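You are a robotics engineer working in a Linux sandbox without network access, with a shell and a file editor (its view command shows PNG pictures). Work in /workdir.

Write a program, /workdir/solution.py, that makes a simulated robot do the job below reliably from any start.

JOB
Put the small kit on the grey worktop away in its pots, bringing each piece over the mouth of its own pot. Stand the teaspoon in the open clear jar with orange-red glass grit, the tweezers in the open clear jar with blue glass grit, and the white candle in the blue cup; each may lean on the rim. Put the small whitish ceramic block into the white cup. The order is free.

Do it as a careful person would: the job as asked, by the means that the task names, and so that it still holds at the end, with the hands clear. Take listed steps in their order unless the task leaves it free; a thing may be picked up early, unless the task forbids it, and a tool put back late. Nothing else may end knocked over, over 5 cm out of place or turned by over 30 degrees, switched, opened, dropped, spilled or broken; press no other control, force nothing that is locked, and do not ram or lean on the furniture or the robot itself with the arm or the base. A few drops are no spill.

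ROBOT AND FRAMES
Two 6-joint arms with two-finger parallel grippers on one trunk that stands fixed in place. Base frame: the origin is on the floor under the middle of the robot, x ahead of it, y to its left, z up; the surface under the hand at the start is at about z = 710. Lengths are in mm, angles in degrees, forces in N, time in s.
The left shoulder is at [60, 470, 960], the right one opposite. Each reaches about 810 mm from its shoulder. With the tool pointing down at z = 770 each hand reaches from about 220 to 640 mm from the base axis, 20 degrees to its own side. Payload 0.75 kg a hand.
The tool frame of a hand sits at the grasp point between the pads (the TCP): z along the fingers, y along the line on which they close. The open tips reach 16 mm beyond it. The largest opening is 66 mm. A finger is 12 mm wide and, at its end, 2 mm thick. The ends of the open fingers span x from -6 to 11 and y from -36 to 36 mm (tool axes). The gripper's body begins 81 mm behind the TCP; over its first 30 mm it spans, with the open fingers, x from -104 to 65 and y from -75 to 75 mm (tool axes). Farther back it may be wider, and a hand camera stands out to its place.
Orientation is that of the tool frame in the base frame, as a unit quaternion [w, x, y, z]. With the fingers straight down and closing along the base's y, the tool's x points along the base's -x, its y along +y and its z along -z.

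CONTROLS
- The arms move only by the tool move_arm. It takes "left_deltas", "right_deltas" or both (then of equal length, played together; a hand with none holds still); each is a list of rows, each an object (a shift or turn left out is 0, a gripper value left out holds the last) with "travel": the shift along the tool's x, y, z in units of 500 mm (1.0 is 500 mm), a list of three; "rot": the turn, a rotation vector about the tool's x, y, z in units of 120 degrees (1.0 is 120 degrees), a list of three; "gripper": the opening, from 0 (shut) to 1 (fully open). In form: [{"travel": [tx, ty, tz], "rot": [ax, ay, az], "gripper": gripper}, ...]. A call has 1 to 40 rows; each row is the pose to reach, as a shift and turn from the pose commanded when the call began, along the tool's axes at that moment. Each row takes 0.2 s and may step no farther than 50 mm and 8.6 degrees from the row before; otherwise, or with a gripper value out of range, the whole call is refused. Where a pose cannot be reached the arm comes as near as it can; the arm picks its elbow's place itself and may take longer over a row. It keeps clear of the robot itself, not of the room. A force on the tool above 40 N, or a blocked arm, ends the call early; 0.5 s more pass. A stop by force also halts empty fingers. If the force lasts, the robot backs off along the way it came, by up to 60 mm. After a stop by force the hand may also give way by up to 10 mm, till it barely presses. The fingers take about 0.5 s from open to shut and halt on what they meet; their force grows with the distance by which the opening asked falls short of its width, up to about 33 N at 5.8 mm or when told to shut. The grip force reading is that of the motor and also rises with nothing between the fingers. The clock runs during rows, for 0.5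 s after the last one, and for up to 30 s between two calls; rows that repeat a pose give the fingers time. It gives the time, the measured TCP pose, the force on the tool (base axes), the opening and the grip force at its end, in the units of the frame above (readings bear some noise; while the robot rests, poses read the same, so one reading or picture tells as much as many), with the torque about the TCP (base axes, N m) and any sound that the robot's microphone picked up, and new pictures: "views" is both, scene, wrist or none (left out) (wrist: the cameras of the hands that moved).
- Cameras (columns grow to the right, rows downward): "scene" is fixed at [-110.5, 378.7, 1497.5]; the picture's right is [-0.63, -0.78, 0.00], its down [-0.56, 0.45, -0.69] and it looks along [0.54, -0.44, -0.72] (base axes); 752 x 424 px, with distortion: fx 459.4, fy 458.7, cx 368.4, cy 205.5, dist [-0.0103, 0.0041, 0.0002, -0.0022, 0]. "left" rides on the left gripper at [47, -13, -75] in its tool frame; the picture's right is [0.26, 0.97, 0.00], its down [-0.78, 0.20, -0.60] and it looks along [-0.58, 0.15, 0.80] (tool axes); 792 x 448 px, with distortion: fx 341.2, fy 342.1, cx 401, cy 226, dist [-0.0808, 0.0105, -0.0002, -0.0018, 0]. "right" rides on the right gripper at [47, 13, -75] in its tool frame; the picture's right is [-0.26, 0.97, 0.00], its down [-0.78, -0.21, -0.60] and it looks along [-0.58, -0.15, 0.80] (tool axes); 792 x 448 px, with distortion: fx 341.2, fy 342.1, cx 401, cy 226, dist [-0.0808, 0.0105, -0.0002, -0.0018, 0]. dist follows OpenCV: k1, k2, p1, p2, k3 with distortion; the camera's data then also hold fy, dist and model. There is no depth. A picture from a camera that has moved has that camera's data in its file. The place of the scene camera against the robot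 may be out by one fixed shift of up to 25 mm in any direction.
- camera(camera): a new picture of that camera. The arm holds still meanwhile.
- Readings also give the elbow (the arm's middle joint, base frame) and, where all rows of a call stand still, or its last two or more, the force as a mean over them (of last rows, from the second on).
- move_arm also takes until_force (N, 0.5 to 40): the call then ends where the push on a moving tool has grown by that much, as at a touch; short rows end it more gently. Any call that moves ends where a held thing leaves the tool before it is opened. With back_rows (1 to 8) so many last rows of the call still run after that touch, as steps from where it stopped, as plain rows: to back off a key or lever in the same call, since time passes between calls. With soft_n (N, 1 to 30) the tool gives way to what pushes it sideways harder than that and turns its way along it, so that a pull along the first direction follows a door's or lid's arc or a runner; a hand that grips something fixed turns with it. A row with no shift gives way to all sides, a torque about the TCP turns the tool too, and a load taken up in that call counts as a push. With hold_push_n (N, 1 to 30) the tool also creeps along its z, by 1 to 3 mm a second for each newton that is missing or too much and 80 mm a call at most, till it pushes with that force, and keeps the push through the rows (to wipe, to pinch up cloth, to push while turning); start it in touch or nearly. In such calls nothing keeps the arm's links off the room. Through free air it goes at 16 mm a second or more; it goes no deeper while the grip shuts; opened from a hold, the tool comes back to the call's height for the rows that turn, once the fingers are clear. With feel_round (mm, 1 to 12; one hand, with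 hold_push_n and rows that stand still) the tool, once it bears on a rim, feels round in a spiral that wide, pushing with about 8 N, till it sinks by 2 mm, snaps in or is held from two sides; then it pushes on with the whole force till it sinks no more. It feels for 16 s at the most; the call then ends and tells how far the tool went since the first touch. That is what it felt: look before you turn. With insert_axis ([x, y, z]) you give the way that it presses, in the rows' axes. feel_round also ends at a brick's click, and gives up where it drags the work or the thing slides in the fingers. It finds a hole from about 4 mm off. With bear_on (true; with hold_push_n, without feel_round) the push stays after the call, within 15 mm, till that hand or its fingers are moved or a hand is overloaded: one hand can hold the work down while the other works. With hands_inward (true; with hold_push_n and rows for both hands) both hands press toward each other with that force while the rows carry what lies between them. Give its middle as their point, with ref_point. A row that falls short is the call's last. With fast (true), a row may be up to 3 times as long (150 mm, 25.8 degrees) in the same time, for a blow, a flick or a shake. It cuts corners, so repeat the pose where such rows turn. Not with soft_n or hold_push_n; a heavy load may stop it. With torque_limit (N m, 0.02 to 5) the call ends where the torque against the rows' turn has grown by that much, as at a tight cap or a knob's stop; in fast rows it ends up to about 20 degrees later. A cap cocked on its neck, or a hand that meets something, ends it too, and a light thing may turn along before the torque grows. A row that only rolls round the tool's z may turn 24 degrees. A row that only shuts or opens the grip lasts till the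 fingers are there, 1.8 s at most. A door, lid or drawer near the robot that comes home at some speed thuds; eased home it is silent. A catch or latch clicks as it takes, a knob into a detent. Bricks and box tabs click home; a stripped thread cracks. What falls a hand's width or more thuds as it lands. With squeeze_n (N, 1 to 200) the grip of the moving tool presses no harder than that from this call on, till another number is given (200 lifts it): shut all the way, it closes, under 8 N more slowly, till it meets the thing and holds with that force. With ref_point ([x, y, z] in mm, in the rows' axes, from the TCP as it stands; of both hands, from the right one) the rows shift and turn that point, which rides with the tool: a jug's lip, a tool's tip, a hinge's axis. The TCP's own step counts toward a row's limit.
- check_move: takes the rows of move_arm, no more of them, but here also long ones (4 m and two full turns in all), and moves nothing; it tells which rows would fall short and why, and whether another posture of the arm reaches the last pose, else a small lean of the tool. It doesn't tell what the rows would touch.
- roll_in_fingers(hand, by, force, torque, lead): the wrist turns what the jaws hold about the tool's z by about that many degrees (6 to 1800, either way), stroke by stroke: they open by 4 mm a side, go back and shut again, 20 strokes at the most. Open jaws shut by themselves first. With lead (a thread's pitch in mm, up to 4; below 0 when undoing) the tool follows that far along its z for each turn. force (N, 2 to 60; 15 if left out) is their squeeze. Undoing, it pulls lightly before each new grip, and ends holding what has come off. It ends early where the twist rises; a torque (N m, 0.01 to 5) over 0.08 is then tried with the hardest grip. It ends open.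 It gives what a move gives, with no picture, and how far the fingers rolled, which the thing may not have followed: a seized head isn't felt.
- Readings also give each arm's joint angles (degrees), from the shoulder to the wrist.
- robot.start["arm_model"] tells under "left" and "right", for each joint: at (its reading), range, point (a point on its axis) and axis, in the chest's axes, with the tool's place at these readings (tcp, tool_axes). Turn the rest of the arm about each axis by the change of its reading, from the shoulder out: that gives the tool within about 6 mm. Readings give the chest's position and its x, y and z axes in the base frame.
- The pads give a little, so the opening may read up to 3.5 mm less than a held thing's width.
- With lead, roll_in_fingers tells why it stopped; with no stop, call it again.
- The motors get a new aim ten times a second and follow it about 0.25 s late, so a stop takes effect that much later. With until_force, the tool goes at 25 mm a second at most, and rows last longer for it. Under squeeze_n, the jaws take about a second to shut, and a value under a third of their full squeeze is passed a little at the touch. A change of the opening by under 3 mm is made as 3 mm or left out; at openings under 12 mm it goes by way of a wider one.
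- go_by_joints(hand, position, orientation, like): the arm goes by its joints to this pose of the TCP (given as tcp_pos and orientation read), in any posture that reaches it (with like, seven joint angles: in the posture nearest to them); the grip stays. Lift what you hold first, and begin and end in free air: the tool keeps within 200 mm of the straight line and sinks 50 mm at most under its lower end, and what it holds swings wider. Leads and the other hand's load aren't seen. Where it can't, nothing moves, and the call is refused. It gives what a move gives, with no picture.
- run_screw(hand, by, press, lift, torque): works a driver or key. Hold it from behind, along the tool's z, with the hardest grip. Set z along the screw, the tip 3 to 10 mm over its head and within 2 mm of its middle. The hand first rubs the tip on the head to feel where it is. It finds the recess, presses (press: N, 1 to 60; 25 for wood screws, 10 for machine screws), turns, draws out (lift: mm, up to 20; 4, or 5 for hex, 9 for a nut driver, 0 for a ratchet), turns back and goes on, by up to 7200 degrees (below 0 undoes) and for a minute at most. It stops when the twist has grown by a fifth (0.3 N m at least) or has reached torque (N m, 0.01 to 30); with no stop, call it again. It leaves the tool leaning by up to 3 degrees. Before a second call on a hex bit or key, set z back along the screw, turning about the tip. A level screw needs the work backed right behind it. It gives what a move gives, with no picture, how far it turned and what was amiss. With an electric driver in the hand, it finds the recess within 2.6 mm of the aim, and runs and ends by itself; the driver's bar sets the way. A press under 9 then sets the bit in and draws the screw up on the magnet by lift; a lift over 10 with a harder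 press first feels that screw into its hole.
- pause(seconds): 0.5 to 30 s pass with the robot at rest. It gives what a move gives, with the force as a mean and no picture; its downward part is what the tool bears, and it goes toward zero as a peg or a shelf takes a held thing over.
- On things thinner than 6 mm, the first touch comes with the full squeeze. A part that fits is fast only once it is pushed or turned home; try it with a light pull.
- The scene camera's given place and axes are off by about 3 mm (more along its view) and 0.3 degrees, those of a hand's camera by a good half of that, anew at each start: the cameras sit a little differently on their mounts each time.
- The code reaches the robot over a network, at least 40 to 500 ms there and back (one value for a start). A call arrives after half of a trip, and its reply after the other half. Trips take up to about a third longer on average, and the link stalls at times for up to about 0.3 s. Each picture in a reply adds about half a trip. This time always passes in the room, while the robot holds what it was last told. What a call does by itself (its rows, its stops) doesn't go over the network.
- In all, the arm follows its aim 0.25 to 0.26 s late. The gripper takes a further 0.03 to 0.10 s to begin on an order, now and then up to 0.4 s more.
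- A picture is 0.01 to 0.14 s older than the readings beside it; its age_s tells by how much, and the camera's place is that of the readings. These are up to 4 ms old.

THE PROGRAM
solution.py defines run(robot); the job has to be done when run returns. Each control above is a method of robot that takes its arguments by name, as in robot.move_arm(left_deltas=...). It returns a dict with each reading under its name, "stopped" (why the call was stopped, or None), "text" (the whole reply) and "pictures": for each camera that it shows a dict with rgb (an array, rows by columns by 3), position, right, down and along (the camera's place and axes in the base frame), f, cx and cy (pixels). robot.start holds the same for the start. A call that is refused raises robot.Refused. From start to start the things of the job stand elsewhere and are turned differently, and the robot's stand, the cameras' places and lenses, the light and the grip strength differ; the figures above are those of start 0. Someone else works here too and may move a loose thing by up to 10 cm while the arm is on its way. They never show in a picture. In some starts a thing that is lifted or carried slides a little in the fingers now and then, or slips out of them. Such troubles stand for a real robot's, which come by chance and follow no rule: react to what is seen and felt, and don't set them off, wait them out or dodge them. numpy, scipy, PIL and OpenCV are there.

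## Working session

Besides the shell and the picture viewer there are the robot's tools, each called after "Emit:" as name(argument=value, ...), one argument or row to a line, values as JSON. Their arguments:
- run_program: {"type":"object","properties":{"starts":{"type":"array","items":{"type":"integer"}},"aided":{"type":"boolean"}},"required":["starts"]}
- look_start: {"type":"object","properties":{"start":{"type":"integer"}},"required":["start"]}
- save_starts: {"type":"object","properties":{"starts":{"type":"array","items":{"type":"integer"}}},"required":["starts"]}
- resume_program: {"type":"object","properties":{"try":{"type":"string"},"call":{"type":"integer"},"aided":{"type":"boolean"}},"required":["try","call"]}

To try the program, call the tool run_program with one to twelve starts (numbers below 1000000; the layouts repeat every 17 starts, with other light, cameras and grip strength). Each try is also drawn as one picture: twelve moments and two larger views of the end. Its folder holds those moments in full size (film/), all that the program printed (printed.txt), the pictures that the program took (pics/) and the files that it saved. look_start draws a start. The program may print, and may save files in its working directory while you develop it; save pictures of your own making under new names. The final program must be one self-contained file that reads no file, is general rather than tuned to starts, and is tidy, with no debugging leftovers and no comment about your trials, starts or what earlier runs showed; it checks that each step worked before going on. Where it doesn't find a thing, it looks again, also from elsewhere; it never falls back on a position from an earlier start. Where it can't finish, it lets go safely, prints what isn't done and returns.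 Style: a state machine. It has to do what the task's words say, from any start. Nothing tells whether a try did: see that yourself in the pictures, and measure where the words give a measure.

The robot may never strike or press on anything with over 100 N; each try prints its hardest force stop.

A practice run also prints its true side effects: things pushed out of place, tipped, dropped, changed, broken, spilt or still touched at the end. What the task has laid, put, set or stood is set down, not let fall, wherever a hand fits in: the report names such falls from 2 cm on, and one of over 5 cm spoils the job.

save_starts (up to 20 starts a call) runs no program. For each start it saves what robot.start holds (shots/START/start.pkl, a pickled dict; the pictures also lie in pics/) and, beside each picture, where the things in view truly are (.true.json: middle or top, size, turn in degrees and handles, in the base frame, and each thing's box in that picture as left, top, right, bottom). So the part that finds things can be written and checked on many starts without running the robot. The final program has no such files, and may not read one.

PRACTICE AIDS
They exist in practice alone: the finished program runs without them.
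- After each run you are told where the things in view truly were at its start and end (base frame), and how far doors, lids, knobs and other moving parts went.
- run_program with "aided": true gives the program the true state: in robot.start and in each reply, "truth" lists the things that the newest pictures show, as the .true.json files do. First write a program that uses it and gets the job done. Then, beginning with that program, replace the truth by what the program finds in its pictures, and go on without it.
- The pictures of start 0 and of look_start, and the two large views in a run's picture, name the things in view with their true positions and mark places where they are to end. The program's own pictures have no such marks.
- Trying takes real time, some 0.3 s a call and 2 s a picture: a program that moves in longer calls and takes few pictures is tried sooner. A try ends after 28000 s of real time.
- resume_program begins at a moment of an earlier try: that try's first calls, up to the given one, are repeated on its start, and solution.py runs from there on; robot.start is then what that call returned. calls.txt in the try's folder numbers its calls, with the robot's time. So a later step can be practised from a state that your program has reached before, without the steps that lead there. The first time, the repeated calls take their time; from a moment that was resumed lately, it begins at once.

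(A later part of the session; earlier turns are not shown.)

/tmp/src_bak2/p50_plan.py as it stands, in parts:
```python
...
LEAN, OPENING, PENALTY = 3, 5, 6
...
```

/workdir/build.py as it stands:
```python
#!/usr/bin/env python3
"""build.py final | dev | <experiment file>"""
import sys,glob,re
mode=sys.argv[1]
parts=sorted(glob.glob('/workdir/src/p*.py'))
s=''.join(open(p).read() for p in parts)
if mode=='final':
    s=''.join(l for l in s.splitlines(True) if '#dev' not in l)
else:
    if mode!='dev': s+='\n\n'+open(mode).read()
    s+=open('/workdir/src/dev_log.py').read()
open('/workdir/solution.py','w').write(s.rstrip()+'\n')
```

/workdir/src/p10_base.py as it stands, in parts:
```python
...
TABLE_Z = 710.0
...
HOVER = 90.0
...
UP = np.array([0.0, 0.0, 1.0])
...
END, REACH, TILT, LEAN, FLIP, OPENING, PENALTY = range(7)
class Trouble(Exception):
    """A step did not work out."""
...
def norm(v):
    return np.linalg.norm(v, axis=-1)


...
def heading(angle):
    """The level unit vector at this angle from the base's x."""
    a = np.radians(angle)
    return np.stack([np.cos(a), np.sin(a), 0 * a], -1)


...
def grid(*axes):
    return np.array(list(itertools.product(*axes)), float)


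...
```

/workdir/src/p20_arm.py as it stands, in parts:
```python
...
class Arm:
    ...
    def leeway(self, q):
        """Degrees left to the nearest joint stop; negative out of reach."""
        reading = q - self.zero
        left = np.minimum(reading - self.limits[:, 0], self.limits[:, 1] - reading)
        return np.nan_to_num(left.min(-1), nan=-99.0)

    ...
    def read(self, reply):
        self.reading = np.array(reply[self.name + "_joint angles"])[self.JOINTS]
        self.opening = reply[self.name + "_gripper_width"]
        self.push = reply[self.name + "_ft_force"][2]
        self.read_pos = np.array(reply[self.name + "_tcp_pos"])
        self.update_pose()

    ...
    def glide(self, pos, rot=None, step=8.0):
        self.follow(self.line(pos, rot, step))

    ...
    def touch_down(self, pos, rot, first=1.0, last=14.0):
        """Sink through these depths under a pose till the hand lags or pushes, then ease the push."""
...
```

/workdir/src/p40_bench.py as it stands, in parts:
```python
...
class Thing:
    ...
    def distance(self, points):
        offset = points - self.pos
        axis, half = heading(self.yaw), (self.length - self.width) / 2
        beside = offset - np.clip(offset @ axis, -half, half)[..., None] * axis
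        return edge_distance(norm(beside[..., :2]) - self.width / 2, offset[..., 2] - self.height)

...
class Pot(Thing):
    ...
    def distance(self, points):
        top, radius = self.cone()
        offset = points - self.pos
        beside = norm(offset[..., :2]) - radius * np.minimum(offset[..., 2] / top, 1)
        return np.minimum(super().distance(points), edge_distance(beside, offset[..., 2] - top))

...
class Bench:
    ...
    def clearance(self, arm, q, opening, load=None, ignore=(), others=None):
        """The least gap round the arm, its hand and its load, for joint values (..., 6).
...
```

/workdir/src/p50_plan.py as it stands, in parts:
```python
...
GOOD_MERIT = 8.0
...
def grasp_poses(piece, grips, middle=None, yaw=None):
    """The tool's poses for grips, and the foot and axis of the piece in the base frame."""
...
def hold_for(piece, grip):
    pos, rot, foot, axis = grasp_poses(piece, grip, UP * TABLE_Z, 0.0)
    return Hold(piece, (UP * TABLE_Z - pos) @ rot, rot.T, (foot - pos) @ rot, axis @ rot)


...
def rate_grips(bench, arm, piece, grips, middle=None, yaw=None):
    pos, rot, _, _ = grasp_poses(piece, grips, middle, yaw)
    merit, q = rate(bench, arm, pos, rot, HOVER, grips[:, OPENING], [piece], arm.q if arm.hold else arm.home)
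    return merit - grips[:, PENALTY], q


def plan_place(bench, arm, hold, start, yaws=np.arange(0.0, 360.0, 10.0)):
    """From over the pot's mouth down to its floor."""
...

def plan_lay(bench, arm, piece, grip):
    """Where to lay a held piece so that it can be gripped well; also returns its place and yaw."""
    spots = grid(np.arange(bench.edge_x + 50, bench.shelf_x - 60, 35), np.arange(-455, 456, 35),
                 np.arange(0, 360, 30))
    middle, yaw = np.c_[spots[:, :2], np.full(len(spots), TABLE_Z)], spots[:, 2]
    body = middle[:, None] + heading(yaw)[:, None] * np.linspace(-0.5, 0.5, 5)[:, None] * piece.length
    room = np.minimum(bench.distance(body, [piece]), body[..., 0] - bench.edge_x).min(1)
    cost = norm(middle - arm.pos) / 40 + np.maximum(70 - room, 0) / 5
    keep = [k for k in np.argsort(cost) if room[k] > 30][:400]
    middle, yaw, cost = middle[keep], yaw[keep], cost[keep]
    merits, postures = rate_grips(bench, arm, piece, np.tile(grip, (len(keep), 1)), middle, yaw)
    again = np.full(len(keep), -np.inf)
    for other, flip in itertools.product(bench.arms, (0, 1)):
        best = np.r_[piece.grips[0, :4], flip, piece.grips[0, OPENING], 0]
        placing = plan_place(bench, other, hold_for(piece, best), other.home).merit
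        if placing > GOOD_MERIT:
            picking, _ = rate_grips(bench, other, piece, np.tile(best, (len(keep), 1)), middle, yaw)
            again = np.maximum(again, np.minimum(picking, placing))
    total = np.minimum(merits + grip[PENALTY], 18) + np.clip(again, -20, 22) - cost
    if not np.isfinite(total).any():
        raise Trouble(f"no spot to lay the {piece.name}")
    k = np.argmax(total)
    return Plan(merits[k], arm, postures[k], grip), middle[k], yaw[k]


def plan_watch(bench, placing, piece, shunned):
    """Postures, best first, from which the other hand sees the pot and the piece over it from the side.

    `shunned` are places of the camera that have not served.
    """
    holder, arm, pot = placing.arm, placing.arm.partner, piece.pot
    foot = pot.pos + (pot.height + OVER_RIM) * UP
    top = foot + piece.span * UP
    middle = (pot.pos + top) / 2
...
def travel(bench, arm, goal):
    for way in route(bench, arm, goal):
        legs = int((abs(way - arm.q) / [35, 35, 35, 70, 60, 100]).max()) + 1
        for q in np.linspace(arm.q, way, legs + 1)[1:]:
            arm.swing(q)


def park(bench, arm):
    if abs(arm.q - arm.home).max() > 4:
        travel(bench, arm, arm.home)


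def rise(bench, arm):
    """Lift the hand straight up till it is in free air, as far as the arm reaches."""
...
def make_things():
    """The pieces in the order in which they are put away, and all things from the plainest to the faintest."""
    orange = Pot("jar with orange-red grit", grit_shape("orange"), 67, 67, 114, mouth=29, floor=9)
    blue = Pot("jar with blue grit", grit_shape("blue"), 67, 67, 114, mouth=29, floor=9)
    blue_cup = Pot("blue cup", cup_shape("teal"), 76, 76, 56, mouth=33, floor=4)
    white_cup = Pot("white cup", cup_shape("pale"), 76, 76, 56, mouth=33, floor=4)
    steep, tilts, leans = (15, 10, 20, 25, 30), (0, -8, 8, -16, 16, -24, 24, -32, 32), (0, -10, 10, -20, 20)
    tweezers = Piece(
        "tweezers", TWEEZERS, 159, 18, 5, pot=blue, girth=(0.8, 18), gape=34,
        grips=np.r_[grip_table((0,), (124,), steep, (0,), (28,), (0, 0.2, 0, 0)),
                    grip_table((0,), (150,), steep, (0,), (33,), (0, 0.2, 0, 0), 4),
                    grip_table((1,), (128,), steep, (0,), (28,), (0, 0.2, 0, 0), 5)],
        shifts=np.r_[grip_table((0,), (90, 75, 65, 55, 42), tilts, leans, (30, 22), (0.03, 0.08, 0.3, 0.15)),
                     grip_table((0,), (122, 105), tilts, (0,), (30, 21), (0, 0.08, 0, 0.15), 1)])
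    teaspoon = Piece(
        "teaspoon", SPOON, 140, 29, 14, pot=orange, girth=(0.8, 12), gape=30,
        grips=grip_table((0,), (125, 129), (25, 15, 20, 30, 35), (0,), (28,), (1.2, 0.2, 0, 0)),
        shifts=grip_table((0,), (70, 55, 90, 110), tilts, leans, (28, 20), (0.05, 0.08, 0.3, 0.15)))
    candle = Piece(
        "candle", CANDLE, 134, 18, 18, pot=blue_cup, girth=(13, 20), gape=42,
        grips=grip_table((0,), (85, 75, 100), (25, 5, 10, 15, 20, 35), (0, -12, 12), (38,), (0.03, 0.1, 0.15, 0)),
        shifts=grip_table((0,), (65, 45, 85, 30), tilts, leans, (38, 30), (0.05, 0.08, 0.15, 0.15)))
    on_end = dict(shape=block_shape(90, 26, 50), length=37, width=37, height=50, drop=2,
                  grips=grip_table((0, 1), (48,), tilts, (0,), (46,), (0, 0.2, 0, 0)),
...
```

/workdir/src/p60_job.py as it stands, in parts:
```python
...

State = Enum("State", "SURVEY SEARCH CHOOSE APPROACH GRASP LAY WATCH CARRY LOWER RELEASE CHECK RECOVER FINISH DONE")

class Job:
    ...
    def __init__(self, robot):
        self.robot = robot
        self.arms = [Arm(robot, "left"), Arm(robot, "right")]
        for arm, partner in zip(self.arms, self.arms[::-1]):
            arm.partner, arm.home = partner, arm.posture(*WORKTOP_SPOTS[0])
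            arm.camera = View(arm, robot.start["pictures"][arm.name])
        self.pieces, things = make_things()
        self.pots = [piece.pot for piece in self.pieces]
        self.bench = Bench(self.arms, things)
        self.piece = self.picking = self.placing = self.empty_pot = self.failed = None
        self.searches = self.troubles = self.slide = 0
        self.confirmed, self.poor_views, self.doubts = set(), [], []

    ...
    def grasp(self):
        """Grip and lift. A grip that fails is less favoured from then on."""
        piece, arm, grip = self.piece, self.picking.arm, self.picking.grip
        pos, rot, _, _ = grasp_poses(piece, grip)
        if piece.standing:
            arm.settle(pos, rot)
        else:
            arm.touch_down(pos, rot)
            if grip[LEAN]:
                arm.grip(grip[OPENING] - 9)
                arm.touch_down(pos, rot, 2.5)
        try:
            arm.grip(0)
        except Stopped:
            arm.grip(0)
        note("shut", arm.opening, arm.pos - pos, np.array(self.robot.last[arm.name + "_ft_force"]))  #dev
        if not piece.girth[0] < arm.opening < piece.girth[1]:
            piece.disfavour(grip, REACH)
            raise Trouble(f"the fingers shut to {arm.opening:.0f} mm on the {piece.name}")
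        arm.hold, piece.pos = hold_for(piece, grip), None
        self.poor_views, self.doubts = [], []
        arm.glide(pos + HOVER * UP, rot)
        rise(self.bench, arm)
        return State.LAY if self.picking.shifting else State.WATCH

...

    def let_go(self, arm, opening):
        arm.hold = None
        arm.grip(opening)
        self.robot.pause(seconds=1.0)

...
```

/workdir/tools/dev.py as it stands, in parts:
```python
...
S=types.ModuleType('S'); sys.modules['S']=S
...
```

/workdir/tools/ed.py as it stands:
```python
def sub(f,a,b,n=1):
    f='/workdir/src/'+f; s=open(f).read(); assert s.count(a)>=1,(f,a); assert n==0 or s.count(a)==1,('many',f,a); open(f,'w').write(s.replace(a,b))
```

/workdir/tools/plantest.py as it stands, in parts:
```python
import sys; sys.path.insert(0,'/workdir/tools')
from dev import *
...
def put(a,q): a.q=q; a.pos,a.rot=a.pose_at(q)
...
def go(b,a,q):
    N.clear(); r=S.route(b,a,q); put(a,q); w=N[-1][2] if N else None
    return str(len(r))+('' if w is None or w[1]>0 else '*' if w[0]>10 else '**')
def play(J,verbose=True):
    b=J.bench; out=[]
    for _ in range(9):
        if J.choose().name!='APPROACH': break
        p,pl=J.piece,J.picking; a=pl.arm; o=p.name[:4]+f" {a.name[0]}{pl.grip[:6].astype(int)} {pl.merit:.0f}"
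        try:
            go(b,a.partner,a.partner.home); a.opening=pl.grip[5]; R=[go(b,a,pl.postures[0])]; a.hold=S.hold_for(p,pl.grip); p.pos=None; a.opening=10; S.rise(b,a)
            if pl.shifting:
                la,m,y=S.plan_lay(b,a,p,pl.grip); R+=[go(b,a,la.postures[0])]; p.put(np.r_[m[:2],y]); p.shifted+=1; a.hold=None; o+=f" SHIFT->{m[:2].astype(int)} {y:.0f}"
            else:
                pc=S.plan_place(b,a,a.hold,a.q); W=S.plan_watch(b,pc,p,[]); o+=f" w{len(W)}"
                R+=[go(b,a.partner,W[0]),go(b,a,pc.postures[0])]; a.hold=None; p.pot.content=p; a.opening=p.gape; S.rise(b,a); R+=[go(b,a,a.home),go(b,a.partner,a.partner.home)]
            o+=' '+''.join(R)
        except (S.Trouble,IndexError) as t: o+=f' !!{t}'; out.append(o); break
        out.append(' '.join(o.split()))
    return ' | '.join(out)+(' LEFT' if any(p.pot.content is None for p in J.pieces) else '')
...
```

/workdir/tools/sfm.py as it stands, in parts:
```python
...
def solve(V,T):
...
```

View /workdir/shots/2/pics/000_scene.png

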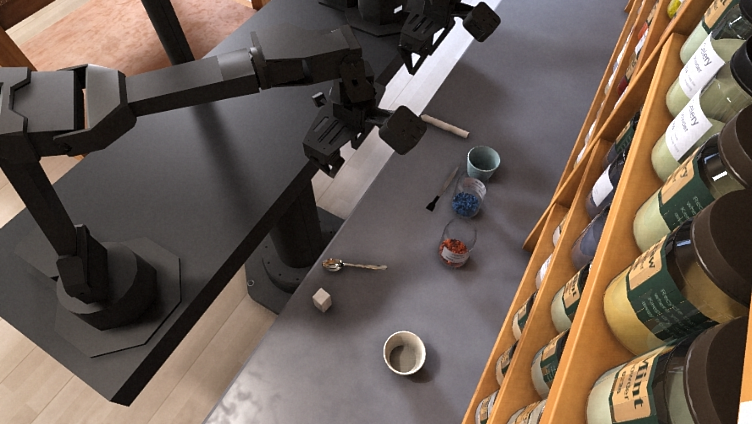

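```bash
cd /workdir && cp -r src /tmp/src_bak8 && cat tools/ed.py && cat > /tmp/e1.py <<'EOF'
import sys; sys.path.insert(0,'/workdir/tools')
from ed import sub
sub('p50_plan.py','girth=(0.8, 18)','girth=(0.2, 18)')
sub('p50_plan.py','girth=(0.8, 12)','girth=(0.2, 12)')
old=open('/workdir/src/p50_plan.py').read()
a=old.index('def plan_lay('); b=old.index('def plan_watch(')
new='''def room_at(bench, piece, middle, yaw):
    """How far the piece, laid at these places, would be from the other things and from the worktop's edge."""
    body = middle[..., None, :] + heading(yaw)[..., None, :] * np.linspace(-0.5, 0.5, 9)[:, None] * piece.length
    return np.minimum(bench.distance(body, [piece]), body[..., 0] - bench.edge_x).min(-1)


def rate_spots(bench, piece, middle, yaw):
    """How well the piece, laid at these places, could be taken to its pot by its best grip."""
    merits = np.full(len(yaw), -np.inf)
    for arm, flip in itertools.product(bench.arms, (0, 1)):
        grip = np.r_[piece.grips[0, :FLIP], flip, piece.grips[0, OPENING], 0]
        placing = plan_place(bench, arm, hold_for(piece, grip), arm.home).merit
        if placing > GOOD_MERIT:
            picking, _ = rate_grips(bench, arm, piece, np.tile(grip, (len(yaw), 1)), middle, yaw)
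            merits = np.maximum(merits, np.minimum(picking, placing))
    return np.clip(merits, -20, 22)


def plan_nudge(bench, arm, piece, grip):
    """A place and yaw nearby where the piece can be gripped well, with a straight, level way there; or None."""
    toward, far, turn = grid(np.arange(0, 360, 30), (45, 70, 100), (0, -25, 25)).T
    part = np.linspace(0, 1, 11)[:, None]
    middle, yaw = piece.pos + (part * far)[..., None] * heading(toward), piece.yaw + part * turn
    grips = np.tile(grip, yaw.shape + (1,))
    q = arm.solve(*grasp_poses(piece, grips, middle, yaw)[:2], np.sign(arm.q[4]))
    gap, room = bench.clearance(arm, q, grip[OPENING], ignore=[piece]), room_at(bench, piece, middle, yaw)
    free = np.all([arm.leeway(q) > 4, abs(q[..., 4]) > 8, abs(q[..., 4] - arm.zero[4]) > 8,
                   gap >= np.minimum(gap[0], 15), room >= np.minimum(room[0], 30)], (0, 1))
    free &= np.isfinite(rate_grips(bench, arm, piece, grips[-1], middle[-1], yaw[-1])[0])
    merits = free * (rate_spots(bench, piece, middle[-1], yaw[-1]) - far / 60 - abs(turn) / 15)
    k = np.argmax(merits)
    return (middle[-1, k], yaw[-1, k]) if merits[k] > GOOD_MERIT + 4 else None


def plan_lay(bench, arm, piece, grip):
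    """Where to lay a held piece so that it can be gripped well: the posture over it, its place and its yaw."""
    spots = grid(np.arange(bench.edge_x + 50, bench.shelf_x - 60, 35), np.arange(-455, 456, 35),
                 np.arange(0, 360, 30))
    middle, yaw = np.c_[spots[:, :2], np.full(len(spots), TABLE_Z)], spots[:, 2]
    room = room_at(bench, piece, middle, yaw)
    cost = norm(middle - arm.pos) / 40 + np.maximum(70 - room, 0) / 5
    keep = [k for k in np.argsort(cost) if room[k] > 30][:400]
    middle, yaw = middle[keep], yaw[keep]
    merits, postures = rate_grips(bench, arm, piece, np.tile(grip, (len(keep), 1)), middle, yaw)
    total = np.minimum(merits + grip[PENALTY], 18) + rate_spots(bench, piece, middle, yaw) - cost[keep]
    if not np.isfinite(total).any():
        raise Trouble(f"no spot to lay the {piece.name}")
    k = np.argmax(total)
    return postures[k, 0], middle[k], yaw[k]


'''
open('/workdir/src/p50_plan.py','w').write(old[:a]+new+old[b:])

sub('p60_job.py','''State = Enum("State", "SURVEY SEARCH CHOOSE APPROACH GRASP LAY WATCH CARRY LOWER RELEASE CHECK RECOVER FINISH DONE")''',
'''State = Enum("State", "SURVEY SEARCH CHOOSE APPROACH GRASP NUDGE LIFT LAY WATCH CARRY LOWER RELEASE CHECK "
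                      "RECOVER FINISH DONE")''')
sub('p60_job.py','self.piece = self.picking = self.placing = self.empty_pot = self.failed = None','self.piece = self.picking = self.nearby = self.placing = self.empty_pot = self.failed = None')
sub('p60_job.py','''        """Grip and lift. A grip that fails is less favoured from then on."""
        piece, arm, grip = self.piece, self.picking.arm, self.picking.grip
''','''        """Shut the fingers on the piece. A grip that fails is less favoured from then on."""
        piece, arm, grip = self.piece, self.picking.arm, self.picking.grip
        self.nearby = plan_nudge(self.bench, arm, piece, grip) if self.picking.shifting else None
''')
old=open('/workdir/src/p60_job.py').read()
a=old.index('''        self.poor_views, self.doubts = [], []
        arm.glide(pos + HOVER * UP, rot)'''); b=old.index('    def let_go(')
new='''        return State.NUDGE if self.nearby else State.LIFT

    def nudge(self):
        """Move the piece a short way, just over the worktop, to where it can be gripped well."""
        arm = self.picking.arm
        pos, rot, _, _ = grasp_poses(self.piece, self.picking.grip, *self.nearby)
        arm.glide(arm.pos + 8 * UP)
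        arm.glide(pos + 12 * UP, rot, 5.0)
        self.lay_at(*self.nearby)
        return State.CHOOSE

    def lift(self):
        arm = self.picking.arm
        self.poor_views, self.doubts = [], []
        arm.glide(arm.pos + HOVER * UP)
        rise(self.bench, arm)
        return State.LAY if self.picking.shifting else State.WATCH

    def lay(self):
        """Carry the piece to a free spot, where it can be gripped well."""
        arm = self.picking.arm
        park(self.bench, arm.partner)
        over, middle, yaw = plan_lay(self.bench, arm, self.piece, self.picking.grip)
        travel(self.bench, arm, over)
        self.lay_at(middle, yaw)
        return State.CHOOSE if self.picking.shifting else State.SEARCH

    def lay_at(self, middle, yaw):
        piece, arm, grip = self.piece, self.picking.arm, self.picking.grip
        pos, rot, _, _ = grasp_poses(piece, grip, middle, yaw)
        arm.glide(pos + 12 * UP, rot)
        arm.touch_down(pos, rot, -7.0, 0.0)
        self.let_go(arm, grip[OPENING])
        piece.put(np.r_[middle[:2], yaw])
        piece.shifted += 1
        rise(self.bench, arm)

'''
new=new.replace('''        pos, rot, _, _ = grasp_poses(self.piece, self.picking.grip, *self.nearby)
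        arm.glide(arm.pos + 8 * UP)
        arm.glide(pos + 12 * UP, rot, 5.0)
''','''        arm.glide(arm.pos + 10 * UP)
''')
open('/workdir/src/p60_job.py','w').write(old[:a]+new+old[b:])
EOF
python3 /tmp/e1.py && python3 - <<'EOF'
s=open('/workdir/tools/plantest.py').read()
s=s.replace("R=[go(b,a,pl.postures[0])]; a.hold","R=[go(b,a,pl.postures[0])]; nb=S.plan_nudge(b,a,p,pl.grip) if pl.shifting else None; p0=(p.pos,p.yaw); a.hold")
s=s.replace("""            if pl.shifting:
""","""            if nb:
                m,y=nb; put(a,a.solve(*S.grasp_poses(p,pl.grip,m,y)[:2],np.sign(a.q[4]))); a.hold=None; p.put(np.r_[m[:2],y]); p.shifted+=1; S.rise(b,a); o+=f" NUDGE {(m-p0[0])[:2].astype(int)} {y-p0[1]:.0f}"
            elif pl.shifting:
""").replace("la.postures[0]","la")
open('/workdir/tools/plantest.py','w').write(s)
EOF
./build.py dev && export OMP_NUM_THREADS=1 && (python3 tools/plantest.py 0 1 2 3 4 5 6 7 8 > /tmp/pa.txt 2>&1 & python3 tools/plantest.py 9 10 11 12 13 14 15 16 > /tmp/pb.txt 2>&1; wait; cat /tmp/pa.txt /tmp/pb.txt | cut -c1-420 | head -40)
```

```text
def sub(f,a,b,n=1):
    f='/workdir/src/'+f; s=open(f).read(); assert s.count(a)>=1,(f,a); assert n==0 or s.count(a)==1,('many',f,a); open(f,'w').write(s.replace(a,b))
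0 bloc r[ 0 48 0 0 1 46] 21 w305 12212 | twee l[ 0 150 10 0 0 33] 17 w1190 11311 | teas l[ 0 125 25 0 0 28] 18 w938 11211 | cand l[ 0 85 25 12 1 38] 18 w284 11211 19.8
1 bloc r[ 1 48 0 0 1 46] 24 w232 11111 | twee l[ 1 128 20 0 0 28] 15 w903 11211 | teas r[ 0 125 25 0 0 28] 18 w750 11211 | cand l[ 0 85 25 12 1 38] 20 w605 11311 8.7
2 bloc r[ 0 48 0 0 1 46] 24 w287 11111 | twee l[ 0 55 -8 -20 1 22] -0 NUDGE [-60 35] 0 1 | twee l[ 1 128 20 0 0 28] 15 w1343 11311 | teas r[ 0 125 15 0 1 28] 12 w750 11211 | cand l[ 0 85 25 12 1 38] 20 w643 11211 8.2
3 bloc r[ 1 48 0 0 1 46] 22 w231 11211 | twee l[ 0 150 10 0 1 33] 18 w345 11311 | teas l[ 0 125 25 0 1 28] 16 w603 11411 | cand l[ 0 85 5 0 0 38] 17 w136 11331 10.3
4 bloc r[ 1 48 0 0 0 46] 24 w48 11111 | twee l[ 0 150 10 0 0 33] 15 w815 11411 | teas r[ 0 90 24 -10 0 28] 15 NUDGE [-22 38] 0 1 | teas r[ 0 125 25 0 1 28] 18 w498 21211 | cand l[ 0 65 0 0 1 38] 24 NUDGE [ 38 -22] 25 1 | cand l[ 0 85 25 0 1 38] 21 w256 12312 16.7
5 bloc r[ 1 48 0 0 1 46] 24 w496 11111 | twee l[ 0 90 0 0 1 30] 22 SHIFT->[310 35] 270 11 | twee l[ 0 150 15 0 0 33] 19 w1158 11311 | teas r[ 0 125 25 0 1 28] 18 w984 11311 | cand l[ 0 75 25 12 1 38] 8 w524 11211 12.3
6 bloc r[ 0 48 0 0 0 46] 22 w729 11111 | twee l[ 0 124 15 0 0 28] 14 w942 11411 | teas r[ 0 70 16 0 1 28] 22 NUDGE [38 22] 0 1 | teas r[ 0 125 25 0 1 28] 17 w771 11411 | cand l[ 0 65 0 0 1 38] 24 NUDGE [ 35 -60] 25 1 | cand l[ 0 85 25 0 1 38] 22 w153 11311 9.8
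7 bloc r[ 0 48 0 0 1 46] 24 w166 11211 | twee l[ 0 150 10 0 0 33] 17 w877 11211 | teas r[ 0 70 -16 0 0 28] 20 SHIFT->[ 295 -105] 90 11 | teas r[ 0 125 25 0 1 28] 18 w681 11411 | cand l[ 0 30 0 0 1 38] 22 NUDGE [ 86 -50] 25 1 | cand l[ 0 85 25 0 1 38] 22 w81 11311 11.2
8 bloc r[ 1 48 -8 0 0 46] 22 w514 11211 | twee l[ 0 124 20 0 0 28] 15 w1304 11311 | teas r[ 0 70 -24 0 0 28] 20 NUDGE [-60 -35] 25 1 | teas l[ 0 125 25 0 0 28] 17 w531 21311 | cand l[ 0 65 0 0 1 38] 24 NUDGE [ 35 -60] 25 1 | cand l[ 0 85 25 0 1 38] 22 w320 14322 15.7
9 bloc r[ 0 48 0 0 1 46] 24 w583 11111 | twee l[ 0 65 -8 0 0 30] 20 SHIFT->[380 245] 180 13 | twee l[ 0 150 15 0 1 33] 16 w409 11211 | teas l[ 0 125 25 0 0 28] 16 w731 21211 | cand l[ 0 65 0 0 1 38] 24 NUDGE [ 35 -60] 25 1 | cand l[ 0 85 25 0 1 38] 22 w109 11311 17.6
10 bloc r[ 0 48 0 0 0 46] 24 w642 11111 | twee l[ 0 150 15 0 0 33] 18 w1318 11211 | teas l[ 0 55 0 0 1 28] 19 NUDGE [45 0] 0 1 | teas l[ 0 125 25 0 0 28] 15 w675 31311 | cand l[ 0 65 0 0 1 38] 24 NUDGE [ 35 -60] 25 1 | cand l[ 0 85 25 0 1 38] 22 w130 11211 11.3
11 bloc r[ 1 48 -8 0 0 46] 22 w692 11211 | twee l[ 0 150 15 0 1 33] 13 w835 11311 | teas r[ 0 125 25 0 1 28] 18 w842 11211 | cand l[ 0 85 25 12 1 38] 18 w335 11211 8.1
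12 bloc r[ 0 48 0 0 0 46] 21 w27 13112 | twee l[ 0 150 15 0 0 33] 19 w1457 11211 | teas r[ 0 125 25 0 0 28] 17 w510 11211 | cand l[ 0 85 25 12 1 38] 20 w369 11211 15.7
13 bloc r[ 0 48 8 0 1 46] 22 w790 11111 | twee l[ 1 128 20 0 1 28] 15 w753 11211 | teas r[ 0 125 25 0 0 28] 18 w1150 11211 | cand l[ 0 85 25 12 1 38] 18 w157 11211 9.1
14 bloc r[ 0 48 0 0 0 46] 24 w134 11211 | twee l[ 0 42 24 0 0 22] 7 SHIFT->[450 420] 330 13 | twee l[ 0 150 10 0 1 33] 17 w1202 11211 | teas r[ 0 125 15 0 0 28] 8 w1019 11211 | cand l[ 0 65 0 0 1 38] 24 NUDGE [ 35 -60] 25 1 | cand l[ 0 85 25 0 1 38] 22 w293 11221 17.5
15 bloc r[ 0 48 0 0 1 46] 22 w210 11111 | twee l[ 0 55 0 0 0 22] 16 SHIFT->[380 420] 150 13 | twee l[ 0 150 10 0 0 33] 16 w672 11311 | teas l[ 0 70 16 0 1 28] 20 NUDGE [-35 -60] 0 1 | teas l[ 0 125 25 0 1 28] 17 w945 11211 | cand l[ 0 65 0 -10 1 38] 20 NUDGE [38 22] 25 1 | cand l[ 0 85 25 0 1 38] 18 w506 11611 11.2
16 bloc r[ 1 48 0 0 0 46] 20 w221 12111 | twee l[ 0 42 0 0 0 30] 21 SHIFT->[275 245] 90 11 | twee l[ 0 150 15 0 0 33] 17 w193 11311 | teas l[ 0 70 0 10 1 28] 18 NUDGE [-50 86] -25 1 | teas l[ 0 125 25 0 0 28] 17 w883 21411 | cand l[ 0 65 0 0 1 38] 24 NUDGE [ 35 -60] 25 1 | cand l[ 0 85 25 0 1 38] 21 w113 11311 13.8
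```

```bash
cd /workdir
cat tools/n.sh; cat build.py; cat src/dev_log.py
```

```text
#!/bin/bash
# condensed notes of a run
grep -v "touch\|STATE \(GRASP\|RELEASE\|CHOOSE\|APPROACH\|WATCH\|LOWER\|CARRY\|CHECK\)\| at \|route\|find \(jar\|blue\|white\)" /workdir/runs/$1/notes.txt | awk '!(/recheck/ && !/DOUBT/ && !/watch/)' | tr -s ' ' | cut -c1-150
#!/usr/bin/env python3
"""build.py final | dev | <experiment file>"""
import sys,glob,re
mode=sys.argv[1]
parts=sorted(glob.glob('/workdir/src/p*.py'))
s=''.join(open(p).read() for p in parts)
if mode=='final':
    s=''.join(l for l in s.splitlines(True) if '#dev' not in l)
else:
    if mode!='dev': s+='\n\n'+open(mode).read()
    s+=open('/workdir/src/dev_log.py').read()
open('/workdir/solution.py','w').write(s.rstrip()+'\n')


# ------------------------------------------------------------------ development logger
import pickle as _pickle, traceback as _tb, time as _time
DEVLOG = []
NOTES = []
def note(*a):
    NOTES.append(f"[{len(DEVLOG)-1}] " + " ".join(np.array2string(x, precision=1, suppress_small=True) if isinstance(x, np.ndarray) else (f"{x:.2f}" if isinstance(x, float) else str(x)) for x in a))
def _pack(r):
    r = dict(r)
    r.pop("text", None) if not r.get("stopped") else None
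    r["pictures"] = {c: dict(p, rgb=cv2.imencode(".png", p["rgb"])[1]) for c, p in r.get("pictures", {}).items()}
    return r
def true_state(robot, piece):
    key = {"candle": "spare candle", "block": "tall kiln post"}.get(piece.name, piece.name)
    for t in robot.last.get("truth") or []:
        if t["name"] == key:
            return f"TRUE {t.get('centre')} yaw {t.get('yaw')} tilt {t.get('tilt')} z {t.get('foot_top_z')}"
    return ""
class _Spy:
    def __init__(self, robot):
        self._r = robot; self.start = robot.start; self.Refused = robot.Refused; self.last = robot.start
        DEVLOG.append(("start", {}, _pack(robot.start)))
    def __getattr__(self, name):
        def call(**k):
            try:
                r = getattr(self._r, name)(**k)
            except self._r.Refused as e:
                note("REFUSED", name, str(e)[:200]); raise
            DEVLOG.append((name, k, _pack(r))); self.last = r
            if r.get("stopped"): note("STOPPED", name, r["stopped"])
            return r
        return call
_run = run
EXTRA = {}
def run(robot):
    try:
        _run(_Spy(robot))
    except Exception:
        note(_tb.format_exc()); print("EXC", _tb.format_exc()[-200:])
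    finally:
        _pickle.dump(DEVLOG, open("log.pkl", "wb"))
        _pickle.dump(EXTRA, open("extra.pkl", "wb"))
        open("notes.txt", "w").write("\n".join(NOTES) + "\n")
```

Emit:
run_program(
  starts=[53,70,21,25,33,32],
  aided=true,
)

```text
start 53: the program ran to its end; ended at 814 s after 511 calls; force stops 0; side effects: none; picture: runs/016_start53/film.png
truly, at the start (base frame, mm): teaspoon middle [356.0, -175.0, 717.0], turned -152.0 degrees; jar use orange top [524.0, -43.0, 714.0], turned 26.0 degrees; tweezers middle [435.0, 112.0, 711.0], turned 86.0 degrees; jar use blue top [498.0, 83.0, 714.0], turned 166.0 degrees; spare candle middle [353.0, 280.0, 719.0], turned -90.0 degrees; cup top [489.0, 192.0, 714.0], turned 88.0 degrees; tall kiln post middle [344.0, -278.0, 735.0], turned 170.0 degrees; mixing cup middle [533.0, -292.0, 738.0], turned 11.0 degrees; jar lid middle [698.0, -197.0, 1012.0], turned -96.0 degrees; jar lid middle [695.0, -271.0, 1012.0], turned -89.0 degrees; powder stock jar middle [695.0, -271.0, 960.0], turned -89.0 degrees; powder stock jar middle [698.0, -197.0, 960.0], turned -96.0 degrees; frit jar middle [498.0, 83.0, 767.0], turned 166.0 degrees; jar lid middle [693.0, -343.0, 1012.0], turned -86.0 degrees; powder stock jar middle [704.0, -234.0, 1137.0], turned -84.0 degrees; tweezers arm middle [436.0, 125.0, 715.0], turned to -0.0 degrees (shut 0.0, open 4.0)
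truly, at the end (base frame, mm): teaspoon middle [536.0, -39.0, 788.0], turned -166.0 degrees; tweezers middle [507.0, 94.0, 792.0], turned -124.0 degrees; jar use blue top [498.0, 83.0, 714.0], turned 166.0 degrees; spare candle middle [491.0, 190.0, 781.0], turned 85.0 degrees; cup top [491.0, 191.0, 714.0], turned 89.0 degrees; tall kiln post middle [531.0, -295.0, 739.0], turned -121.0 degrees; mixing cup middle [533.0, -292.0, 738.0], turned 11.0 degrees; jar lid middle [693.0, -343.0, 1012.0], turned -86.0 degrees; powder stock jar middle [701.0, -309.0, 1137.0], turned -105.0 degrees; jar lid middle [701.0, 347.0, 1117.0], turned -89.0 degrees; powder stock jar middle [704.0, -383.0, 1137.0], turned -108.0 degrees; frit stock jar middle [701.0, 347.0, 1065.0], turned -89.0 degrees; jar lid middle [695.0, -271.0, 1012.0], turned -89.0 degrees; jar lid middle [699.0, 260.0, 1117.0], turned -84.0 degrees; jar lid middle [701.0, -309.0, 1189.0], turned -105.0 degrees; jar lid middle [700.0, 434.0, 1117.0], turned -91.0 degrees
truly, parts that move: tweezers arm turns from 0 (shut) to 4 (open) degrees: -0 at the start, -0 to 0.5 on the way, -0 at the end
nudge: the tweezers slipped out of the left hand
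grasp: the fingers shut to 0 mm on the tweezers
approach: the candle is not where it was

start 70: the program ran to its end; ended at 727 s after 486 calls; force stops 0; side effects: none; picture: runs/016_start70/film.png
truly, at the start (base frame, mm): teaspoon middle [356.0, -175.0, 717.0], turned -152.0 degrees; tweezers middle [435.0, 112.0, 711.0], turned 86.0 degrees; jar use blue top [498.0, 83.0, 714.0], turned 166.0 degrees; spare candle middle [353.0, 280.0, 719.0], turned -90.0 degrees; cup top [489.0, 192.0, 714.0], turned 88.0 degrees; tall kiln post middle [344.0, -278.0, 735.0], turned 170.0 degrees; mixing cup middle [533.0, -292.0, 738.0], turned 11.0 degrees; frit jar middle [498.0, 83.0, 767.0], turned 166.0 degrees; tweezers arm middle [436.0, 125.0, 715.0], turned to -0.0 degrees (shut 0.0, open 4.0); mixing cup middle [489.0, 192.0, 738.0], turned 88.0 degrees; powder stock jar middle [698.0, -197.0, 960.0], turned -96.0 degrees; powder stock jar middle [694.0, -271.0, 960.0], turned -89.0 degrees; powder stock jar middle [704.0, -234.0, 1137.0], turned -85.0 degrees; powder stock jar middle [705.0, -155.0, 1137.0], turned -98.0 degrees; frit jar middle [524.0, -43.0, 767.0], turned 26.0 degrees; powder stock jar middle [701.0, -309.0, 1137.0], turned -105.0 degrees
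truly, at the end (base frame, mm): teaspoon middle [535.0, -36.0, 786.0], turned -169.0 degrees; tweezers middle [495.0, 97.0, 792.0], turned -56.0 degrees; jar use blue top [498.0, 83.0, 714.0], turned 166.0 degrees; spare candle middle [489.0, 192.0, 781.0], turned 84.0 degrees; cup top [490.0, 192.0, 714.0], turned 88.0 degrees; tall kiln post middle [536.0, -291.0, 739.0], turned -121.0 degrees; mixing cup middle [533.0, -292.0, 738.0], turned 11.0 degrees; powder stock jar middle [701.0, -309.0, 1137.0], turned -105.0 degrees; powder stock jar middle [704.0, -383.0, 1137.0], turned -108.0 degrees; frit stock jar middle [701.0, 347.0, 1065.0], turned -89.0 degrees; frit stock jar middle [699.0, 260.0, 1065.0], turned -84.0 degrees; powder stock jar middle [704.0, -234.0, 1137.0], turned -85.0 degrees; frit stock jar middle [700.0, 434.0, 1065.0], turned -91.0 degrees; frit stock jar middle [700.0, 274.0, 1213.0], turned -88.0 degrees; powder stock jar middle [693.0, -343.0, 960.0], turned -86.0 degrees; powder stock jar middle [704.0, -463.0, 1137.0], turned -111.0 degrees
truly, parts that move: tweezers arm turns from 0 (shut) to 4 (open) degrees: -0 at the start, -0 to 0.1 on the way, -0 at the end
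approach: the block is not where it was
nudge: the tweezers slipped out of the left hand
nudge: the tweezers slipped out of the left hand

start 21: the program ran to its end; ended at 520 s after 370 calls; force stops 0; side effects: none; picture: runs/016_start21/film.png
truly, at the start (base frame, mm): teaspoon middle [324.0, 70.0, 717.0], turned 97.0 degrees; jar use orange top [450.0, -16.0, 714.0], turned -101.0 degrees; tweezers middle [281.0, 240.0, 711.0], turned 178.0 degrees; jar use blue top [422.0, 110.0, 714.0], turned 125.0 degrees; spare candle middle [303.0, 330.0, 719.0], turned -90.0 degrees; cup top [442.0, 296.0, 714.0], turned -2.0 degrees; tall kiln post middle [299.0, -102.0, 735.0], turned 63.0 degrees; mixing cup middle [447.0, -270.0, 738.0], turned 7.0 degrees; frit jar middle [450.0, -16.0, 767.0], turned -101.0 degrees; jar lid middle [650.0, 239.0, 968.0], turned -109.0 degrees; frit stock jar middle [649.0, 310.0, 1065.0], turned -84.0 degrees; mixing cup middle [442.0, 296.0, 738.0], turned -2.0 degrees; frit stock jar middle [654.0, 229.0, 1065.0], turned -82.0 degrees; jar lid middle [651.0, 318.0, 968.0], turned -98.0 degrees; frit stock jar middle [643.0, 154.0, 1065.0], turned -104.0 degrees; frit jar middle [422.0, 110.0, 767.0], turned 125.0 degrees
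truly, at the end (base frame, mm): teaspoon middle [451.0, -31.0, 788.0], turned 77.0 degrees; jar use orange top [450.0, -16.0, 714.0], turned -101.0 degrees; tweezers middle [429.0, 97.0, 792.0], turned 124.0 degrees; jar use blue top [422.0, 110.0, 714.0], turned 125.0 degrees; spare candle middle [446.0, 295.0, 781.0], turned 101.0 degrees; cup top [444.0, 295.0, 714.0], turned -2.0 degrees; tall kiln post middle [453.0, -272.0, 739.0], turned 30.0 degrees; mixing cup middle [448.0, -270.0, 738.0], turned 7.0 degrees; powder stock jar middle [654.0, -333.0, 1137.0], turned -108.0 degrees; frit stock jar middle [649.0, 310.0, 1065.0], turned -84.0 degrees; powder stock jar middle [651.0, -259.0, 1137.0], turned -105.0 degrees; powder stock jar middle [654.0, -413.0, 1137.0], turned -111.0 degrees; frit stock jar middle [650.0, 324.0, 1213.0], turned -88.0 degrees; powder stock jar middle [645.0, -487.0, 1137.0], turned -117.0 degrees; frit stock jar middle [654.0, 229.0, 1065.0], turned -82.0 degrees; powder stock jar middle [643.0, -293.0, 960.0], turned -86.0 degrees
truly, parts that move: tweezers arm turns from 0 (shut) to 4 (open) degrees: -0 at the start, -0 to -0 on the way, -0 at the end

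start 25: the program ran to its end; ended at 609 s after 420 calls; force stops 0; side effects: none; picture: runs/016_start25/film.png
truly, at the start (base frame, mm): teaspoon middle [340.0, 6.0, 717.0], turned -121.0 degrees; jar use orange top [463.0, 19.0, 714.0], turned -83.0 degrees; tweezers middle [339.0, 226.0, 711.0], turned -107.0 degrees; jar use blue top [425.0, 134.0, 714.0], turned 155.0 degrees; spare candle middle [303.0, 330.0, 719.0], turned -90.0 degrees; cup top [478.0, 280.0, 714.0], turned -26.0 degrees; tall kiln post middle [328.0, -201.0, 735.0], turned -130.0 degrees; mixing cup middle [478.0, -108.0, 738.0], turned 161.0 degrees; frit stock jar middle [649.0, 310.0, 1065.0], turned -84.0 degrees; jar lid middle [651.0, 318.0, 968.0], turned -98.0 degrees; mixing cup middle [478.0, 280.0, 738.0], turned -26.0 degrees; jar lid middle [650.0, 239.0, 968.0], turned -109.0 degrees; tweezers arm middle [336.0, 214.0, 715.0], turned to -0.0 degrees (shut 0.0, open 4.0); frit stock jar middle [651.0, 397.0, 1065.0], turned -89.0 degrees; frit stock jar middle [654.0, 229.0, 1065.0], turned -82.0 degrees; frit jar middle [425.0, 134.0, 767.0], turned 155.0 degrees
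truly, at the end (base frame, mm): teaspoon middle [474.0, 22.0, 786.0], turned -170.0 degrees; jar use orange top [463.0, 19.0, 714.0], turned -83.0 degrees; tweezers middle [429.0, 120.0, 791.0], turned 90.0 degrees; jar use blue top [425.0, 134.0, 714.0], turned 155.0 degrees; cup top [481.0, 279.0, 714.0], turned -26.0 degrees; tall kiln post middle [480.0, -107.0, 739.0], turned 149.0 degrees; mixing cup middle [479.0, -107.0, 738.0], turned 161.0 degrees; jar lid middle [649.0, 310.0, 1117.0], turned -84.0 degrees; powder stock jar middle [654.0, -333.0, 1137.0], turned -108.0 degrees; jar lid middle [643.0, -293.0, 1012.0], turned -86.0 degrees; powder stock jar middle [651.0, -259.0, 1137.0], turned -105.0 degrees; jar lid middle [651.0, -407.0, 1012.0], turned -92.0 degrees; jar lid middle [651.0, -259.0, 1189.0], turned -105.0 degrees; jar lid middle [644.0, -221.0, 1012.0], turned -89.0 degrees; powder stock jar middle [643.0, -293.0, 960.0], turned -86.0 degrees; powder stock jar middle [654.0, -184.0, 1137.0], turned -85.0 degrees
truly, parts that move: tweezers arm turns from 0 (shut) to 4 (open) degrees: -0 at the start, -0 to -0 on the way, -0 at the end
approach: the teaspoon is not where it was

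start 33: the program ran to its end; ended at 960 s after 510 calls; force stops 0; side effects: none; picture: runs/016_start33/film.png
truly, at the start (base frame, mm): teaspoon middle [350.0, 127.0, 717.0], turned -73.0 degrees; jar use orange top [449.0, 59.0, 714.0], turned 60.0 degrees; tweezers middle [315.0, 286.0, 711.0], turned 166.0 degrees; jar use blue top [453.0, 222.0, 714.0], turned -49.0 degrees; spare candle middle [303.0, 380.0, 719.0], turned -90.0 degrees; cup top [487.0, 366.0, 714.0], turned 110.0 degrees; tall kiln post middle [392.0, -41.0, 735.0], turned 155.0 degrees; mixing cup middle [418.0, -139.0, 738.0], turned -159.0 degrees; frit stock jar middle [649.0, 360.0, 1065.0], turned -84.0 degrees; frit stock jar middle [654.0, 279.0, 1065.0], turned -82.0 degrees; frit stock jar middle [651.0, 447.0, 1065.0], turned -89.0 degrees; jar lid middle [651.0, 368.0, 968.0], turned -98.0 degrees; frit stock jar middle [650.0, 374.0, 1213.0], turned -88.0 degrees; jar lid middle [650.0, 289.0, 968.0], turned -109.0 degrees; frit jar middle [449.0, 59.0, 767.0], turned 60.0 degrees; frit stock jar middle [643.0, 204.0, 1065.0], turned -104.0 degrees
truly, at the end (base frame, mm): teaspoon middle [462.0, 52.0, 786.0], turned 156.0 degrees; jar use orange top [449.0, 59.0, 714.0], turned 60.0 degrees; tweezers middle [461.0, 236.0, 792.0], turned -112.0 degrees; jar use blue top [453.0, 222.0, 714.0], turned -49.0 degrees; spare candle middle [487.0, 360.0, 781.0], turned 15.0 degrees; tall kiln post middle [426.0, -132.0, 739.0], turned 149.0 degrees; mixing cup middle [420.0, -137.0, 738.0], turned -159.0 degrees; frit stock jar middle [649.0, 360.0, 1065.0], turned -84.0 degrees; frit stock jar middle [650.0, 374.0, 1213.0], turned -88.0 degrees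; frit stock jar middle [651.0, 447.0, 1065.0], turned -89.0 degrees; powder stock jar middle [651.0, -209.0, 1137.0], turned -105.0 degrees; tweezers arm middle [457.0, 232.0, 781.0], turned to -0.0 degrees (shut 0.0, open 4.0); powder stock jar middle [651.0, -357.0, 960.0], turned -92.0 degrees; frit jar middle [453.0, 222.0, 767.0], turned -49.0 degrees; frit stock jar middle [650.0, 534.0, 1065.0], turned -91.0 degrees; powder stock jar middle [656.0, -278.0, 1315.0], turned -92.0 degrees
truly, parts that move: tweezers arm turns from 0 (shut) to 4 (open) degrees: -0 at the start, -0 to -0 on the way, -0 at the end
lift: the left arm stopped: stopped in row 12 (left hand): the held thing left the tool; the commanded pose is now the measured one
lift: the left arm stopped: stopped in row 12 (left hand): the held thing left the tool; the commanded pose is now the measured one

start 32: the program ran to its end; ended at 713 s after 414 calls; force stops 0; side effects: none; picture: runs/016_start32/film.png
truly, at the start (base frame, mm): teaspoon middle [367.0, 13.0, 717.0], turned -116.0 degrees; jar use orange top [472.0, -85.0, 714.0], turned -148.0 degrees; tweezers middle [290.0, 285.0, 711.0], turned -173.0 degrees; jar use blue top [362.0, 194.0, 714.0], turned 32.0 degrees; spare candle middle [303.0, 330.0, 719.0], turned -90.0 degrees; cup top [488.0, 204.0, 714.0], turned -162.0 degrees; tall kiln post middle [277.0, -322.0, 735.0], turned 6.0 degrees; mixing cup middle [438.0, -223.0, 738.0], turned 11.0 degrees; frit jar middle [472.0, -85.0, 767.0], turned -148.0 degrees; frit stock jar middle [654.0, 229.0, 1065.0], turned -82.0 degrees; frit stock jar middle [643.0, 154.0, 1065.0], turned -104.0 degrees; frit jar middle [362.0, 194.0, 767.0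], turned 32.0 degrees; frit stock jar middle [649.0, 310.0, 1065.0], turned -84.0 degrees; jar lid middle [650.0, 239.0, 968.0], turned -109.0 degrees; powder stock jar middle [655.0, -60.0, 960.0], turned -82.0 degrees; powder stock jar middle [648.0, -147.0, 960.0], turned -96.0 degrees
truly, at the end (base frame, mm): teaspoon middle [474.0, -99.0, 788.0], turned 91.0 degrees; tweezers middle [366.0, 180.0, 792.0], turned 104.0 degrees; jar use blue top [362.0, 194.0, 714.0], turned 32.0 degrees; spare candle middle [490.0, 193.0, 781.0], turned 0.0 degrees; cup top [490.0, 203.0, 714.0], turned -162.0 degrees; tall kiln post middle [440.0, -219.0, 739.0], turned -60.0 degrees; mixing cup middle [438.0, -223.0, 738.0], turned 11.0 degrees; frit stock jar middle [650.0, 324.0, 1213.0], turned -88.0 degrees; powder stock jar middle [654.0, -333.0, 1137.0], turned -108.0 degrees; tweezers arm middle [367.0, 186.0, 781.0], turned to -0.0 degrees (shut 0.0, open 4.0); powder stock jar middle [651.0, -259.0, 1137.0], turned -105.0 degrees; powder stock jar middle [654.0, -413.0, 1137.0], turned -111.0 degrees; frit stock jar middle [654.0, 239.0, 1213.0], turned -105.0 degrees; frit jar middle [362.0, 194.0, 767.0], turned 32.0 degrees; powder stock jar middle [645.0, -487.0, 1137.0], turned -117.0 degrees; powder stock jar middle [643.0, -293.0, 960.0], turned -86.0 degrees
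truly, parts that move: tweezers arm turns from 0 (shut) to 4 (open) degrees: -0 at the start, -0 to 0.1 on the way, -0 at the end
```

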